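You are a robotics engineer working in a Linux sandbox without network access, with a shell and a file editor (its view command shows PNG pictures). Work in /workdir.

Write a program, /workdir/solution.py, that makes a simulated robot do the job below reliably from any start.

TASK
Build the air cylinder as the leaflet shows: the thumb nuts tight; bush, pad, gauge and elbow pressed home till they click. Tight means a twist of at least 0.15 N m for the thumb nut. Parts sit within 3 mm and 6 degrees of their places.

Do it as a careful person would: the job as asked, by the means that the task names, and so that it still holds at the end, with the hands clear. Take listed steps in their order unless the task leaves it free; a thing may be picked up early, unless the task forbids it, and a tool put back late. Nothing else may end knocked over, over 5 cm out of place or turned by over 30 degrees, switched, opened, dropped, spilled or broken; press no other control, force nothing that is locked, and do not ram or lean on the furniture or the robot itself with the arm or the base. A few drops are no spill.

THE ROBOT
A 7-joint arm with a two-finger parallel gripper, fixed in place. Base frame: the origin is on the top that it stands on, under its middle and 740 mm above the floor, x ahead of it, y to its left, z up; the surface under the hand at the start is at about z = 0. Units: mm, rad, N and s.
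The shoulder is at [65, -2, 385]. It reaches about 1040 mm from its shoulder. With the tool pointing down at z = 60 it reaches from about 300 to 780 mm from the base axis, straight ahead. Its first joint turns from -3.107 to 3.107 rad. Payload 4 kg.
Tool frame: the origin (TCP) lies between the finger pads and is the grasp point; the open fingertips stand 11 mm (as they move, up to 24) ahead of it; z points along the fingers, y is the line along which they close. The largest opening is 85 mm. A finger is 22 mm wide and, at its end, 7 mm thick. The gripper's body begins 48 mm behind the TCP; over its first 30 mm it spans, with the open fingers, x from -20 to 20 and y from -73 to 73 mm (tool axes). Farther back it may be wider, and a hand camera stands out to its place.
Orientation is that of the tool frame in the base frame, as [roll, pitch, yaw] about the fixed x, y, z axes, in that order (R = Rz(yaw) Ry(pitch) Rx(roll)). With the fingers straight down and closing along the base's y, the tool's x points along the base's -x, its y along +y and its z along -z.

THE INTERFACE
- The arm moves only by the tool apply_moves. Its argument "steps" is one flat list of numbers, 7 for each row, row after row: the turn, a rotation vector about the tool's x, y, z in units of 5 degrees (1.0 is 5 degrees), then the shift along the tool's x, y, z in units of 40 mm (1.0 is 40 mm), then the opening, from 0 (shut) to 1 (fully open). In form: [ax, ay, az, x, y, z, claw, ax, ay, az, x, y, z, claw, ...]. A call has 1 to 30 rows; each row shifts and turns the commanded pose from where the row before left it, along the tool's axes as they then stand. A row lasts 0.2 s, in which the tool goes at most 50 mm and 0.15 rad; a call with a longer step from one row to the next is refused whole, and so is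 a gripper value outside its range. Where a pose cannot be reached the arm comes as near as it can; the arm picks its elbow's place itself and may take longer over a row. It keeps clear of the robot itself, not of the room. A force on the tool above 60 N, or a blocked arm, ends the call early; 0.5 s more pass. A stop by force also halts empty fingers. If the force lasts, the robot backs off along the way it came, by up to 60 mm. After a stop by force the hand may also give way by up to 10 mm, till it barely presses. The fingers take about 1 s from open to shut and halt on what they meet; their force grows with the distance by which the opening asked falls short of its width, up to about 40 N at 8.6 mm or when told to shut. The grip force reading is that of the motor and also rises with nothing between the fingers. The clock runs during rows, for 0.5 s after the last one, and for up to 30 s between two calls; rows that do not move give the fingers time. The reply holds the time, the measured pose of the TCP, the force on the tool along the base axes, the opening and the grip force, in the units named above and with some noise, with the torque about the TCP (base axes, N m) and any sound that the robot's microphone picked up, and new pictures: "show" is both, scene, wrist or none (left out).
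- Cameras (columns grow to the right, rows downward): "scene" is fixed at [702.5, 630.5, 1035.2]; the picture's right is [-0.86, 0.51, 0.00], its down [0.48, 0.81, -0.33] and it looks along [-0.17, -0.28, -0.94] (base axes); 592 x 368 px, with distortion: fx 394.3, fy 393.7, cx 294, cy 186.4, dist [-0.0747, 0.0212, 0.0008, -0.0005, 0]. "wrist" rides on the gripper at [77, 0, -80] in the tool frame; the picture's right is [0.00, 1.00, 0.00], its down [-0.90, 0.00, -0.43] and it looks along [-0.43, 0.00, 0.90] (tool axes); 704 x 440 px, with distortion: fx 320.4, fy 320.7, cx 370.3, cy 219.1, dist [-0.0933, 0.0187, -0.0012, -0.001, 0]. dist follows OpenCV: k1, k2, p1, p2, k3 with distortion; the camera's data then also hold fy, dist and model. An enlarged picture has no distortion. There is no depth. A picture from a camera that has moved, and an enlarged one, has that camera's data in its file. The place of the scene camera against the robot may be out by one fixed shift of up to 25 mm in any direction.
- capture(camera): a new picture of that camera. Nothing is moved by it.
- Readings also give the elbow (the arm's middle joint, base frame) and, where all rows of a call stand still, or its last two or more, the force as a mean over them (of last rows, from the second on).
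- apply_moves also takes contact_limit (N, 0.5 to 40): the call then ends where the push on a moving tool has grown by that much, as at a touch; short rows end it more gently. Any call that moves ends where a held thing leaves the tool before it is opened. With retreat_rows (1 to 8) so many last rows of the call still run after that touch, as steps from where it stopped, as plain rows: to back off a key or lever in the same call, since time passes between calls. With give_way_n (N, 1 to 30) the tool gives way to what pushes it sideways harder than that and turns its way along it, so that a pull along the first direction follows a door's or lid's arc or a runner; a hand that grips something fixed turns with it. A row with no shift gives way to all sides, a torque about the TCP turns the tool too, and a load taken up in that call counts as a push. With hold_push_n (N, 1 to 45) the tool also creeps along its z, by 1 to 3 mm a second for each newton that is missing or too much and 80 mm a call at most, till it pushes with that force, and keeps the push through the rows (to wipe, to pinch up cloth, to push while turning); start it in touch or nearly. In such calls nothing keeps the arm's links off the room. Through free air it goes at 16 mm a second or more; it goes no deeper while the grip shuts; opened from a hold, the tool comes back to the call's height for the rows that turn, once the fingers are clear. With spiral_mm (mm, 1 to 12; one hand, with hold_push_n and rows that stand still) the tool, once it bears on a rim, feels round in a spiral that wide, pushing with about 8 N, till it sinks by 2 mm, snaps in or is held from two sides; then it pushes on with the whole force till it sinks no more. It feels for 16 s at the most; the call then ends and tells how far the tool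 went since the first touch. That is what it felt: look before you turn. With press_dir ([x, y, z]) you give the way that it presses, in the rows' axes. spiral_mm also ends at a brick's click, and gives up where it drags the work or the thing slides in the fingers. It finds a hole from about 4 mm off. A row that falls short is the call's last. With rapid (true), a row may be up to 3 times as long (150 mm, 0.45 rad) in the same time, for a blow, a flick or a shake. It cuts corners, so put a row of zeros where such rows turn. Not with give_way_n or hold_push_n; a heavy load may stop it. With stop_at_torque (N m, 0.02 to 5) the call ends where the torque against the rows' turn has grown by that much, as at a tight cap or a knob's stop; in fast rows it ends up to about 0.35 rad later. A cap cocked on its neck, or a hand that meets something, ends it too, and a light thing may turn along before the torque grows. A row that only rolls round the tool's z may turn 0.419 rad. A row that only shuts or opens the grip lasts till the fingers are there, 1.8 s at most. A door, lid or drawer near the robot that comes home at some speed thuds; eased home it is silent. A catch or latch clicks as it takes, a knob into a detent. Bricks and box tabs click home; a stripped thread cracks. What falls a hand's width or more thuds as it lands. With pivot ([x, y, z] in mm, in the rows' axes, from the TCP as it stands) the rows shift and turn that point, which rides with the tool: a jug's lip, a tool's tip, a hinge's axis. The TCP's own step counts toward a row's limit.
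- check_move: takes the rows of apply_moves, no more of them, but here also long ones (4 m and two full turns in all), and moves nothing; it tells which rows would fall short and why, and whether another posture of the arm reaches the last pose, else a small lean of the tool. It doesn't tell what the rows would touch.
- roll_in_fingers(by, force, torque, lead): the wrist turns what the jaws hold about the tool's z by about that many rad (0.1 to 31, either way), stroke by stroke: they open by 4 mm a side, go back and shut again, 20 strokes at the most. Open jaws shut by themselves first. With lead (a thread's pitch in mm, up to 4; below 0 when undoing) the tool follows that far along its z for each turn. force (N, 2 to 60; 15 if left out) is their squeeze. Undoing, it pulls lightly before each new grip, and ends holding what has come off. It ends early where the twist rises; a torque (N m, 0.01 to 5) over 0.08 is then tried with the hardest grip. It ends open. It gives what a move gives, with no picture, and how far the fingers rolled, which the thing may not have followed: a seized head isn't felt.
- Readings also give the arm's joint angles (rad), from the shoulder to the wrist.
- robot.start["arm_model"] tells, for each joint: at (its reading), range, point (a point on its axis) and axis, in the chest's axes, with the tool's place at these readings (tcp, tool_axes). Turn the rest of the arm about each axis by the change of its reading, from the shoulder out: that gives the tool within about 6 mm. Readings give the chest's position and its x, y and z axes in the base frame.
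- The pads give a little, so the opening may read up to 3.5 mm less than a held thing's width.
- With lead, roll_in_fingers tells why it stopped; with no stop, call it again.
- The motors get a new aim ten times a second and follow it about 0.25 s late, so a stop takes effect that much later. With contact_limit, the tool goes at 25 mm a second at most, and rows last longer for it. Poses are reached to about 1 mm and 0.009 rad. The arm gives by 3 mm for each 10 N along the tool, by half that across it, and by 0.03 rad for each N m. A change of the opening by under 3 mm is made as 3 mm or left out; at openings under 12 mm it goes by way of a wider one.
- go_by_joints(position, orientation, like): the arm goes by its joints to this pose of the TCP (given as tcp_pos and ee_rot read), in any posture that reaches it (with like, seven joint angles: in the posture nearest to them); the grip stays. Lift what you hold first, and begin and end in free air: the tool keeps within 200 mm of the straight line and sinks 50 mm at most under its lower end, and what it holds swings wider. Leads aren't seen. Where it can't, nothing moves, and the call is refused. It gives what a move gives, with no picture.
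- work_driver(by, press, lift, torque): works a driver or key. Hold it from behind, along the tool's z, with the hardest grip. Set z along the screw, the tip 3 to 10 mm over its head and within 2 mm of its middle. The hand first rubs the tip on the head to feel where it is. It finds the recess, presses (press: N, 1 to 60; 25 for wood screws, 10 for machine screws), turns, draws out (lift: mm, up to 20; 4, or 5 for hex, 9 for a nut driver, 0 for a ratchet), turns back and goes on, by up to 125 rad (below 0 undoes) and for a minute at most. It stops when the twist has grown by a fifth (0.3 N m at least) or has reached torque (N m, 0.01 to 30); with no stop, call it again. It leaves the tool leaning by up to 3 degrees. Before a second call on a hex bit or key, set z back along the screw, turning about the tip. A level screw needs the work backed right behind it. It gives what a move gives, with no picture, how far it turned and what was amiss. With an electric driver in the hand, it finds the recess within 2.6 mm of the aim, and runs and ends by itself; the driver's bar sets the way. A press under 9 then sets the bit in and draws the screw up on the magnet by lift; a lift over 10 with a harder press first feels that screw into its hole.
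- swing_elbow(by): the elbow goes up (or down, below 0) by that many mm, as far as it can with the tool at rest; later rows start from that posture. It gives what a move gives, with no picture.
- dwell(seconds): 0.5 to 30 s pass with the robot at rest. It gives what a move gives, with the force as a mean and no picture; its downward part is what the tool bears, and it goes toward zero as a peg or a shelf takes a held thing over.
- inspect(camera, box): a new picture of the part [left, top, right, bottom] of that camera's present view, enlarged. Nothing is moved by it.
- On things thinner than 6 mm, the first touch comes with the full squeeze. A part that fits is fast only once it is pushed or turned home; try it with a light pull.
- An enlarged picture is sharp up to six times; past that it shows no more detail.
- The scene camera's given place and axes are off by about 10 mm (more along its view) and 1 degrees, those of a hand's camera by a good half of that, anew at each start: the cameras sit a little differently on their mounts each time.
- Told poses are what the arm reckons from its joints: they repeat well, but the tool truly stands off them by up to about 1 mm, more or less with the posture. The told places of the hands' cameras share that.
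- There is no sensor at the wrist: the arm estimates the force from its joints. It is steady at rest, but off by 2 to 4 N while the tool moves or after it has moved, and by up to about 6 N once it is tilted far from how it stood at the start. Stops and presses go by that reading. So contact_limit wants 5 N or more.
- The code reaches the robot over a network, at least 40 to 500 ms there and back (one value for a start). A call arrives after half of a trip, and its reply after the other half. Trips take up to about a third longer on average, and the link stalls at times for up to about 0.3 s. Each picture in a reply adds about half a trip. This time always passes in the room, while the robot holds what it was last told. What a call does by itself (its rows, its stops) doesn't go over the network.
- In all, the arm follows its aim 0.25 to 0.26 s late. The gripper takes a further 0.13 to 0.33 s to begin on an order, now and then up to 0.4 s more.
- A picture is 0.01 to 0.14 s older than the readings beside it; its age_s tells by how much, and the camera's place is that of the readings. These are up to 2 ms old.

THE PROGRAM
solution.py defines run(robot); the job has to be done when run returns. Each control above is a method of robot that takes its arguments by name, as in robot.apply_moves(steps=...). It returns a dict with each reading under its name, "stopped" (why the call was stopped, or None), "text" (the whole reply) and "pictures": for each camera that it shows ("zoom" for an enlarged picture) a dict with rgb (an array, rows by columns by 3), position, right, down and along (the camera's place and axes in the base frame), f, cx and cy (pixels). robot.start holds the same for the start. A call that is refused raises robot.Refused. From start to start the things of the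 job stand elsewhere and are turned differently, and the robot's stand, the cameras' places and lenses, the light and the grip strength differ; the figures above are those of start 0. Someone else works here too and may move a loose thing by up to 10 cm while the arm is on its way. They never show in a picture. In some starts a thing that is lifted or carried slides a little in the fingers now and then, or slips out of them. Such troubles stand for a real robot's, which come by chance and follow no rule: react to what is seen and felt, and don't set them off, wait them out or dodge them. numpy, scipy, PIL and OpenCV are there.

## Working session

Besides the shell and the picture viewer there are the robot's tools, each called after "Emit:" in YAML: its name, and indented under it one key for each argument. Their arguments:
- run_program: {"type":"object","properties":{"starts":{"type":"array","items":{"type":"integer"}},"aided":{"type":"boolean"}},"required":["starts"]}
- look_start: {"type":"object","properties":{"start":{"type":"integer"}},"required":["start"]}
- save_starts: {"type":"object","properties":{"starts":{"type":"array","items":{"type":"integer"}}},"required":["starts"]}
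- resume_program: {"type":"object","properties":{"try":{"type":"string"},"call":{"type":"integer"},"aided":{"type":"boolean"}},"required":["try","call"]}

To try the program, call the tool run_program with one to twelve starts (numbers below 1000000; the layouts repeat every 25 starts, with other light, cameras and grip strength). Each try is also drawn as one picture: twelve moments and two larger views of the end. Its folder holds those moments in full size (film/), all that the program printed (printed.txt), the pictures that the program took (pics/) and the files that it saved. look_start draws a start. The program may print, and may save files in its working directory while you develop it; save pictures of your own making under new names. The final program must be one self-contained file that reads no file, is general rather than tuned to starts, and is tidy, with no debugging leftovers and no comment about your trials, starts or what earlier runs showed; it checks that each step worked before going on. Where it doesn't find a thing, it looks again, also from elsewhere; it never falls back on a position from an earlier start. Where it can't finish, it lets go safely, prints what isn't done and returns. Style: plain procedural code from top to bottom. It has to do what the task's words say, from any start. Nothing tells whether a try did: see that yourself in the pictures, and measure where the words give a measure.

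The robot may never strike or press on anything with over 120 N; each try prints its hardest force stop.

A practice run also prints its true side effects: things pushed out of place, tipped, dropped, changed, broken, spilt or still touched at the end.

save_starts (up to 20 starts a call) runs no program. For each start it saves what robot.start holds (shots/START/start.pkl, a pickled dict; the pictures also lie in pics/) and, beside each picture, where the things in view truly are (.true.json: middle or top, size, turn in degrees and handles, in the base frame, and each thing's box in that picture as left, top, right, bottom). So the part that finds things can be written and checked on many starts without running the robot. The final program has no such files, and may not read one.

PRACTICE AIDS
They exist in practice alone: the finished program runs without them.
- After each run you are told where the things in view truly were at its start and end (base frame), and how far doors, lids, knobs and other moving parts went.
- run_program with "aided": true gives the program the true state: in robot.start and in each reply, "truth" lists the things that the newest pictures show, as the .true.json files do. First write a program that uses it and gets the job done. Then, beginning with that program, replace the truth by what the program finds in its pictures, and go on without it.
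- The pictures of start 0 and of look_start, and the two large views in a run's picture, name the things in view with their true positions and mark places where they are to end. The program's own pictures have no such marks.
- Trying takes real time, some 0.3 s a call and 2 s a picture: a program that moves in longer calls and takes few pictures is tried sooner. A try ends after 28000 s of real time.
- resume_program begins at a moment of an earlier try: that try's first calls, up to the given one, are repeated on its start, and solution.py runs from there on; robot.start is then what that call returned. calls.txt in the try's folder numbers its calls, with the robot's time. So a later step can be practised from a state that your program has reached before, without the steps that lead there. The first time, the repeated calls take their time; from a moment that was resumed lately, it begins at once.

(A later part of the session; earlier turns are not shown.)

```bash
cd /workdir && cat /tmp/c.py; echo ------; cat /tmp/c2.py; echo ------; cat dev/h2.py; echo ------; cat dev/n1.py; echo -----; cat dev/sum.py dev/el.sh dev/only.py; ls runs | tail -15; du -sh runs; df -h /workdir | tail -1
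```

```text
exec(open('/workdir/dev/env.py').read())
def full(run,name):
    d=state(run,name); S['table']=0; S['failed']=[]
    th=loose(['elbow'])[0]
    th['pose']=settled('elbow',max(d['found'],key=lambda f:f[0])[1],d['views'])
    return th,seat_of('elbow')
if __name__=='__main__':
  for run,name in (('035_start18','locate944'),):
    th,seat=full(run,name)
    print(run,'base',apply(inv(S['fixture']),SHOULDER),'yaws',np.degrees([min(S['yaws']),max(S['yaws'])]),'low',lowest('elbow',th['pose']),'\n',th['pose'][:3])
    holds,widths,own=grips('elbow')
    pl=port_site(th,seat); t1,c1=rough_costs(pl)
    st=site_of(th); t0,c0=rough_costs(st)
    slant=np.degrees(np.arctan2(-holds[:,0,2],-holds[:,2,2])).round()
    for w in (27.2,18.6):
      for s in np.unique(slant[widths==w]):
        for flip in (0,):
          g=np.flatnonzero((widths==w)&(slant==s))
          up=t0[g,0][:,2,:3]; over=t0[g,0][:,2,3]-st['floor']+up[:,2]*fingertip(w)-abs(up[:,0])*11
          ok=sorted({int(round(np.degrees(S['yaws'][i]))) for j in g[np.argsort(-over)[:6]] for i in np.flatnonzero(np.isfinite(c1[j])) if np.isfinite(checked(pl,t1[j,i],w)[0])})
          if abs(s)<=90: print(w,s,len(g),'lean',np.degrees(np.arccos(-up[0,2])).round(),'over',np.sort(over)[::-1][:4],'rough',np.isfinite(c0[g,0]).sum(),'posture',postures(t0[g[0],0])[0],'checked',sum(np.isfinite(checked(st,t0[j,0],w)[0]) for j in g if np.isfinite(c0[j,0])),ok)
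------
__name__='x'
exec(open('/tmp/c.py').read())
th,seat=full('035_start18','locate944')
holds,widths,own=grips('elbow')
pl=port_site(th,seat); st=site_of(th); t0,c0=rough_costs(st)
sp=bench(th); lies=handy_lies(th,pl,sp); print(sp,lies)
for L in (lies,LIES):
    b=bench_site(th,94,*sp,L); t1,c1=rough_costs(b)
    for w in np.unique(widths):
        g=(widths==w); print(w,g.sum(),np.isfinite(c0[g].min(1)).sum(),np.isfinite(c1[g].min(1)).sum(),np.isfinite(c0[g].min(1)+c1[g].min(1)).sum())
    m=best_move(st,b); print(m and (m['cost'],m['width']))
for run,name in (('035_start14','locate956'),('035_start15','locate821')):
    th,seat=full(run,name)
    m=plan_move(th,seat); T=m['take']['tool']; before=T@frame(-60*Z)
    print(run,m['to'],m['cost'],T[:3],postures([T,before]))
    bearing = heading(apply(S['fixture'], (0, -100, 0)) - SHOULDER)
    U=from_polar([bearing,470,380,0,0,0]); S['joints']=np.array([bearing,.42,0,1.38,0,1.33,0]); S['tool']=links(S['joints'])[0]; S['held']=None
    boxes=np.vstack([load_boxes(),hand_boxes(m['take']['opening'])[:10]]); pts=obstacles(T[:3,3])
    print('clear',clearance(before,boxes,pts),[len(way_out(before,l,boxes,pts)) for l in (60,140)])
    _af=arm_follows
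    def arm_follows(way):
        joints, now, (low, high) = S['joints'], S['joints'], np.transpose(S['arm']['range'])
        for n,goal in enumerate(way):
            for _ in range(2):
                T, points, axes = links(joints)
                J = np.c_[np.cross(axes, T[:3, 3] - points), axes].T
                step = J.T @ np.linalg.solve(J @ J.T + 1e-6 * np.eye(6), np.r_[(goal - T)[:3, 3], turn_of(goal @ inv(T))])
                joints = joints + step
            why=[(joints < low + 0.05).any() or (joints > high - 0.05).any(),abs(step).max() > 0.05,abs(joints[2]) > max(1.3, abs(now[2]) + 0.1),joints[5] * np.sign(now[5]) < min(0.2, abs(now[5]) - 0.05),min(((S['room'] - p) ** 2).sum(1).min() for p in (points[3], (points[3] + points[5]) / 2)) < 85 ** 2]
            if any(why): print('   fail',n,len(way),np.array(why,int),joints); return False
        return True
    for lead in (0,140):
        print(lead,route(way_out(S['tool'],lead,boxes,pts),way_out(before,lead,boxes,pts)[::-1],boxes,pts,between(before,T,4)) is not None)
    arm_follows=_af
------
exec(open('/workdir/dev/env.py').read())
cv2.setNumThreads(1)
GT,_=pickle.load(open('data/gt.pkl','rb'))
for k in map(int,sys.argv[1:]):
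    S.pop('yaws',None); d=load(k); furnish(S['fixture']); S['table']=0; S['held']=None
    S['things']=[dict(kind='fixture',pose=S['fixture'],fitted=True)]+[dict(kind=o[0],pose=o[1],fitted=False) for o in GT[k]]
    for t in S['things'][1:]:
        T=t['pose']; kind=t['kind']
        if kind in EITHER_END_UP and T[2,2]<0: T=T@frame(Z*height(kind),X*PI)
        if abs(T[2,2])>np.cos(.16) and kind not in('barrel',):
            c=apply(T,middle(kind)); T=swing(T[:3,2],Z*np.sign(T[2,2]))@T; T[:3,3]+=c-apply(T,middle(kind))
        l=lowest(kind,T); T[2,3]+=(9 if l>4.5 else 0)-l; t['pose']=T
    map_clutter(d['views']); out=[]; t0=time.time(); rods=list(RODS)
    for kind in ORDER:
        if os.environ.get('ONLY',kind)!=kind:
            th=next(t for t in S['things'] if t['kind']==kind and not t['fitted']); xy=rods.pop(0) if kind=='nut' else dict(gauge=(-76,0),elbow=(76,0)).get(kind,(0,0))
            th.update(pose=S['fixture']@frame((*xy,HEIGHTS[kind][3])),fitted=True); continue
        th=next(t for t in S['things'] if t['kind']==kind and not t['fitted'])
        xy=rods.pop(0) if kind=='nut' else dict(gauge=(-76,0),elbow=(76,0)).get(kind,(0,0))
        seat=S['fixture']@frame((*xy,HEIGHTS[kind][3])); steps=[]
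        for i in range(7):
            move=plan_move(th,seat)
            if not move:
                m=plan_drag(th)
                if m: steps.append('DRAG%s@%d'%((m['shift']@S['fixture'][:3,:3]).astype(int)[:2],np.degrees(angle_between(m['tool'][:3,2],-Z)))); th['pose']=frame(m['shift'])@th['pose']; continue
            if not move: steps.append('FAIL'+str(apply(inv(S['fixture']),th['pose'][:3,3]).astype(int))+f"r{np.linalg.norm(th['pose'][:2,3]):.0f}"); break
            if move['to']=='front':
                y=askew(th['pose'],seat); y=np.sign(y)*(int(abs(y)*12/PI+1.7)-len(move['way'])+1)*PI/12+0.08*np.sign(y); steps.append('SW%d(%d)'%(round(np.degrees(angle_between(move['way'][0][:3,2],-Z))),np.degrees(y))); th['pose']=frame(2*Z)@seat@spin(Z,y); continue
            a,b,c=move['take'],move['leave'],move['cost']; final=move['to']=='seat'; th['left']=move['to']
            la,lb=[int(round(np.degrees(angle_between(x['tool'][:3,2],-Z)))) for x in (a,b)]
            steps.append(f"{la}>{lb}{'B%d'%round(np.degrees(angle_between(b['pose'][:3,2],Z))) if move['to']=='bench' else ''}{'P%d'%round(np.degrees(turn_of(inv(seat)@b['pose'])[2])) if move['to']=='port' else ''}:{c:.1f}")
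            if final: break
            T=b['pose'].copy(); T[2,3]-=lowest(kind,T)*(move['to']!='port'); th['pose']=T
        if len(steps)>2 or 'FAIL' in steps[-1] or c>4.2 or kind=='elbow': out.append(kind+' '+' '.join(steps))
        th.update(pose=seat,fitted=True)
    print(k,f'{time.time()-t0:.0f}s',' | '.join(out),'yaws',np.degrees([min(S.get('yaws',[0])),max(S.get('yaws',[0]))]).round(),flush=True)
------
exec(open('/workdir/dev/env.py').read())
import re
for run in sorted(glob.glob('/workdir/runs/035*')):
    base=pickle.load(open(run+'/survey.pkl','rb'))['S']
    for f in sorted(glob.glob(run+'/locate*.pkl')):
        d=pickle.load(open(f,'rb'))
        if not d['found']: continue
        s0,T0=max(d['found'],key=lambda f:f[0])
        if s0<0.7 or (s0>1.5 and abs(T0[2,2])>0.98) or d['kind'] not in sys.argv[1:]: continue
        S.update(base); S.update(d['S']); t=time.time()
        s1,T1=max(other_ways(d['kind'],T0,d['views']),key=lambda f:f[0])
        print(run[-2:],f.split('/')[-1],d['kind'],round(s0,2),round(np.degrees(np.arccos(T0[2,2]))),'->',round(s1,2),round(np.degrees(np.arccos(T1[2,2]))),round(time.time()-t,1),'***' if abs(s1-s0)>0.1 else '')
-----
import sys,glob,re
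for d in sorted(glob.glob(f'/workdir/runs/{sys.argv[1]}*'),key=lambda d:int(d.split('start')[1])):
    L=open(d+'/log.txt').read().split('\n')
    checks=[re.search(r'check (\w+) \d ([\d.-]+)',l) for l in L]; checks=[c for c in checks if c]
    bad=[l[:110] for l in L if re.search('TROUBLE|Error|no way',l)]
    print(d.split('/')[-1],'checks',len(checks),'last',checks and checks[-1].group(1),'picks',sum(' pick ' in l for l in L),'noroute',sum('no route' in l for l in L),L[-2][:60] if len(L)>1 else '')
    for b in bad[:int(sys.argv[2]) if len(sys.argv)>2 else 4]: print('    ',b)
f=runs/$1/log.txt; n=$(grep -n "$2" $f | head -1 | cut -d: -f1); tail -n +$n $f | grep -vE "no route|drift|lined|stroke|^ +(File|[a-z~])" | sed -E 's/; the commanded.*//; s/ low .*//; s/tcp_pos.*mean force/F/; s/torque.*finger_force: [0-9.]+//; s/ +/ /g; s/\.00//g' | cut -c1-${4:-110} | head -$3
# dev: fit only some kinds, the others stand in as obstacles
_fit_part=fit_part
def fit_part(kind, seat):
    if kind in _ONLY: return _fit_part(kind, seat)
    S['ghost']=np.vstack([S.get('ghost',np.zeros((0,3))),apply(seat,cloud(kind))])
_obstacles=obstacles
def obstacles(near, leave_out=None):
    return np.vstack([_obstacles(near, leave_out), S.get('ghost',np.zeros((0,3)))[::2]])
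if 'nut' not in _ONLY: tighten_nuts=lambda: True
032_start22
032_start42
032_start47
032_start67
032_start72
035_start12
035_start14
035_start15
035_start16
035_start18
035_start21
035_start24
035_start5
035_start6
035_start7
12G	runs
/dev/vda        252G   14G   68G  17% /
```

```bash
cd /workdir; cat dev/stat.py
```

```text
import sys,glob,re,collections,numpy as np
D=collections.defaultdict(list)
for pat in sys.argv[1:]:
  for f in glob.glob(f'/workdir/runs/{pat}*/log.txt'):
    tag=f.split('/')[-2].replace('_start',':')
    for l in open(f):
        n=re.match(r'\[(\d+)',l); n=n and n.group(1)
        m=re.search(r'locate (\w+) ([\d.]+) \[([\d.-]+)',l)
        if m and float(m.group(3))>0.7: D['locate',m.group(1)].append((float(m.group(3)),tag+'@'+n))
        m=re.search(r'pick (\w+) agree ([\d.]+) merit ([\d.-]+)',l)
        if m: D['pick',m.group(1)].append((round(float(m.group(2))+float(m.group(3)),2),tag+'@'+n))
        m=re.search(r'load (\w+) ([\d.]+) ([\d.-]+)',l)
        if m: D['load',m.group(1)].append((max(float(m.group(2)),float(m.group(3))),tag+'@'+n))
        m=re.search(r'check (\w+) \d ([\d.-]+)',l)
        if m: D['check',m.group(1)].append((float(m.group(2)),tag+'@'+n))
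for k in sorted(D):
    v=sorted(D[k]); print(k[0],k[1],len(v),'med',v[len(v)//2][0],'low',' '.join(f'{a}({b})' for a,b in v[:4]))
```

```bash
cd /workdir && grep -h "lowered to" runs/035*/log.txt | grep "of 116" | sed -E 's/.*lowered to //' | sort -n | awk '{printf "%s ", $1}'; echo; grep -h "spiral to" runs/03[0-5]*/log.txt | cut -c1-150 | head -30; grep -h -B3 "left the tool" runs/035*/log.txt | cut -c1-120 | head -60
```

```text
118.00 120.93 121.07 121.19 121.26 121.28 121.38 121.44 121.50 121.53 121.61 121.69 121.69 121.72 121.74 121.75 121.91 121.92 121.96 121.97 121.98 122.16 122.20 122.21 122.23 122.34 122.50 122.62 123.07 123.19 124.26 124.66 125.20 125.23 125.97 
[310 530s] spiral to 20.19 off [-0.8 -1.6] tcp_pos: [651.8, 220.2, 69.2] mean force: [-1.48, 0.9, 5.99] torque: [0.09, -0.02, 0.07] grip_width: 26.9 f
[181 365s] spiral to 20.75 off [-1.3 -2.1] tcp_pos: [615.8, -248.6, 60.7] mean force: [0.4, 1.09, 4.67] torque: [-0.14, -0.03, -0.03] grip_width: 26.9
[837 1638s] spiral to 22.34 off [-1.1  0.6] tcp_pos: [434.9, 278.9, 62.0] mean force: [-3.12, -1.11, 6.85] torque: [0.16, -0.08, 0.05] grip_width: 35.
[946 1834s] spiral to 19.88 off [-1.2  0.1] tcp_pos: [604.7, 271.3, 69.0] mean force: [-3.14, -2.19, 5.74] torque: [0.28, -0.13, -0.18] grip_width: 27
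[802 1835s] spiral to 21.73 off [-0.7 -0.1] tcp_pos: [609.9, 174.9, 63.2] mean force: [-1.79, -0.88, 7.65] torque: [0.29, -0.06, -0.1] grip_width: 35.
[931 1830s] spiral to 21.14 off [-0.3  0.5] tcp_pos: [335.5, 281.4, 63.0] mean force: [-1.05, 0.51, 7.41] torque: [-0.05, 0.02, -0.26] grip_width: 35.
[775 1604s] spiral to 113.34 off [-0.4 -0.9] tcp_pos: [569.7, 228.0, 153.7] mean force: [-0.66, -1.53, 6.78] torque: [0.03, 0.13, 0.06] grip_width: 27
[840 1721s] spiral to 21.41 off [-0.8 -0.1] tcp_pos: [492.0, 228.9, 67.5] mean force: [-0.21, -1.95, 8.26] torque: [0.19, 0.4, -0.08] grip_width: 36.0
[905 1839s] spiral to 20.29 off [-1.3  1.4] tcp_pos: [608.1, 172.5, 57.9] mean force: [-0.6, 1.49, 5.64] torque: [-0.18, 0.43, 0.09] grip_width: 35.5 
[997 2029s] spiral to 26.06 off [-1.1  3. ] tcp_pos: [442.6, 192.6, 58.1] mean force: [0.06, 3.22, 2.25] torque: [-0.45, -0.1, -0.14] grip_width: 27.2
[1158 2613s] spiral to 20.72 off [-1.1  1.5] tcp_pos: [551.1, -176.3, 59.9] mean force: [-2.46, -0.33, 4.67] torque: [0.32, -0.63, -0.52] grip_width: 
[1183 2659s] spiral to 19.86 off [-0.6  0.8] tcp_pos: [547.1, -163.9, 68.1] mean force: [-3.11, 0.59, 7.65] torque: [-0.14, -0.08, 0.08] grip_width: 2
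[763 1508s] lowered to 112.67 of 112 off [0.1 0.3] F [ 0.2 -0.6  0.9]
[772 1520s] touch [ 0.9 -0.3  0.5] [-1.5  0.   0.6] room 7.39 slant 0.00
[773 1524s] pressed [ 1.4 -0.9 -0.5] tcp_pos: [521.8, 275.9, 161.7] mean force: [-12.58, -7.7, 36.1] torque: [-0.31, 0.0
[774 1526s]   < apply_moves stopped in row 3: the held thing left the tool; the commanded pose is now the measured one q
[775 1527s]   < apply_moves stopped in row 3: the held thing left the tool; the commanded pose is now the measured one q
--
[878 1714s] plan port 6.43 27.20 [64, 30] -58.77
[880 1719s] pick elbow agree 0.84 merit 0.68 shift [-0.3  0.2 -0.4] open 41.20
[883 1724s] gripped 27.40 of 27.20 off [ 0.1  0.4 -0.3] 31.00
[885 1726s]   < apply_moves stopped in row 4: the held thing left the tool; the commanded pose is now the measured one q
--
[274 557s] plan bench 2.53 22.20 [0, 0] 6.99
[276 564s] pick nut agree 0.82 merit 0.75 shift [ 0.3  0.2 -0. ] open 36.20
[279 568s] gripped 21.30 of 22.20 off [ 0.3 -0.1  0.2] 36.10
[282 574s]   < apply_moves stopped in row 9: the held thing left the tool; the commanded pose is now the measured one q 
--
[848 1758s] lowered to 113.41 of 112 off [-0.4  0.1] F [-0.6 -1.1  2.6]
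[856 1769s] touch [ 0.1 -0.1  0.5] [-1.  -0.8  0.7] room 7.33 slant 0.00
[857 1773s] pressed [ 1.2  0.6 -0.7] tcp_pos: [565.3, -170.2, 161.3] mean force: [-11.84, 3.36, 36.3] torque: [0.21, 0.4
[858 1774s]   < apply_moves stopped in row 3: the held thing left the tool; the commanded pose is now the measured one q
--
[378 989s] plan seat 1.92 22.20 [0, 0] -150.57
[380 992s] pick nut agree 0.91 merit 0.88 shift [ 0.3 -0.2 -0. ] open 36.20
[383 998s] gripped 21.70 of 22.20 off [ 0.4  0.2 -0.4] 33.90
[386 1004s]   < apply_moves stopped in row 10: the held thing left the tool; the commanded pose is now the measured one 
--
[731 1701s] lowered to 112.92 of 112 off [-0.4 -0.1] F [-0.7  1.   5.4]
[739 1715s] touch [-0.4  0.4  1.4] [-0.5  0.5  1.1] room 7.18 slant 0.00
[740 1719s] pressed [1.  0.5 0.1] tcp_pos: [530.5, 173.5, 161.3] mean force: [-11.54, -4.33, 36.86] torque: [0.1, 0.25, 
[742 1722s]   < apply_moves stopped in row 3: the held thing left the tool; the commanded pose is now the measured one q
--
[787 1566s] plan seat 4.43 28 [30, 30] -47.35
[789 1572s] pick bush agree 0.89 merit 0.59 shift [ 0.3 -0.1  0. ] open 42
[792 1576s] gripped 27.50 of 28 off [ 0.3 -0.4 -1.4] 38.70
[795 1581s]   < apply_moves stopped in row 7: the held thing left the tool; the commanded pose is now the measured one q
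--
[373 891s] plan seat 1.92 22.20 [0, 0] -165.60
[375 897s] pick nut agree 0.82 merit 0.87 shift [ 0.1 -0.2 -0.1] open 36.20
[378 902s] gripped 22.00 of 22.20 off [ 0.1  0.5 -0.8] 38.90
[381 906s]   < apply_moves stopped in row 6: the held thing left the tool; the commanded pose is now the measured one q 
--
[297 599s] plan seat 2.51 22.20 [0, 0] -121.13
[300 610s] pick nut agree 0.91 merit 0.89 shift [-0.   0.1 -0.1] open 36.20
[303 615s] gripped 21.20 of 22.20 off [-0.3 -0.6 -1.3] 35.70
[306 619s]   < apply_moves stopped in row 6: the held thing left the tool; the commanded pose is now the measured one q 
--
[86 203s]   at [475.3 357.9   5.9] tilt 74.58 low -1.73 moved [-2.6 -0.6 -2.8]
[88 210s] pick nut agree 0.50 merit 0.39 shift [ 0.5 -0.7 -0. ] open 36.20
[91 214s] gripped 22.10 of 22.20 off [-0.   0.3 -0.7] 45.10
[93 217s]   < apply_moves stopped in row 4: the held thing left the tool; the commanded pose is now the measured one q [
--
[299 597s] plan bench 3.44 22.20 [30, 60] 157.80
[301 603s] pick nut agree 0.87 merit 0.76 shift [-0.  -0.4  0.2] open 36.20
[304 607s] gripped 21.10 of 22.20 off [ 0.1  0.1 -0.2] 44.70
[307 613s]   < apply_moves stopped in row 17: the held thing left the tool; the commanded pose is now the measured one q
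--
[1030 2330s] lowered to 112.76 of 112 off [-0.5  0.7] F [-0.6 -0.4  4.7]
[1038 2344s] touch [ 0.4 -0.4  0.2] [-0.5 -0.6  2.6] room 7.54 slant 0.00
[1039 2348s] pressed [ 1.  -0.3 -1.3] tcp_pos: [493.9, -101.3, 160.9] mean force: [-9.22, 1.21, 37.95] torque: [0.17, 0.
[1041 2351s]   < apply_moves stopped in row 4: the held thing left the tool; the commanded pose is now the measured one 
```

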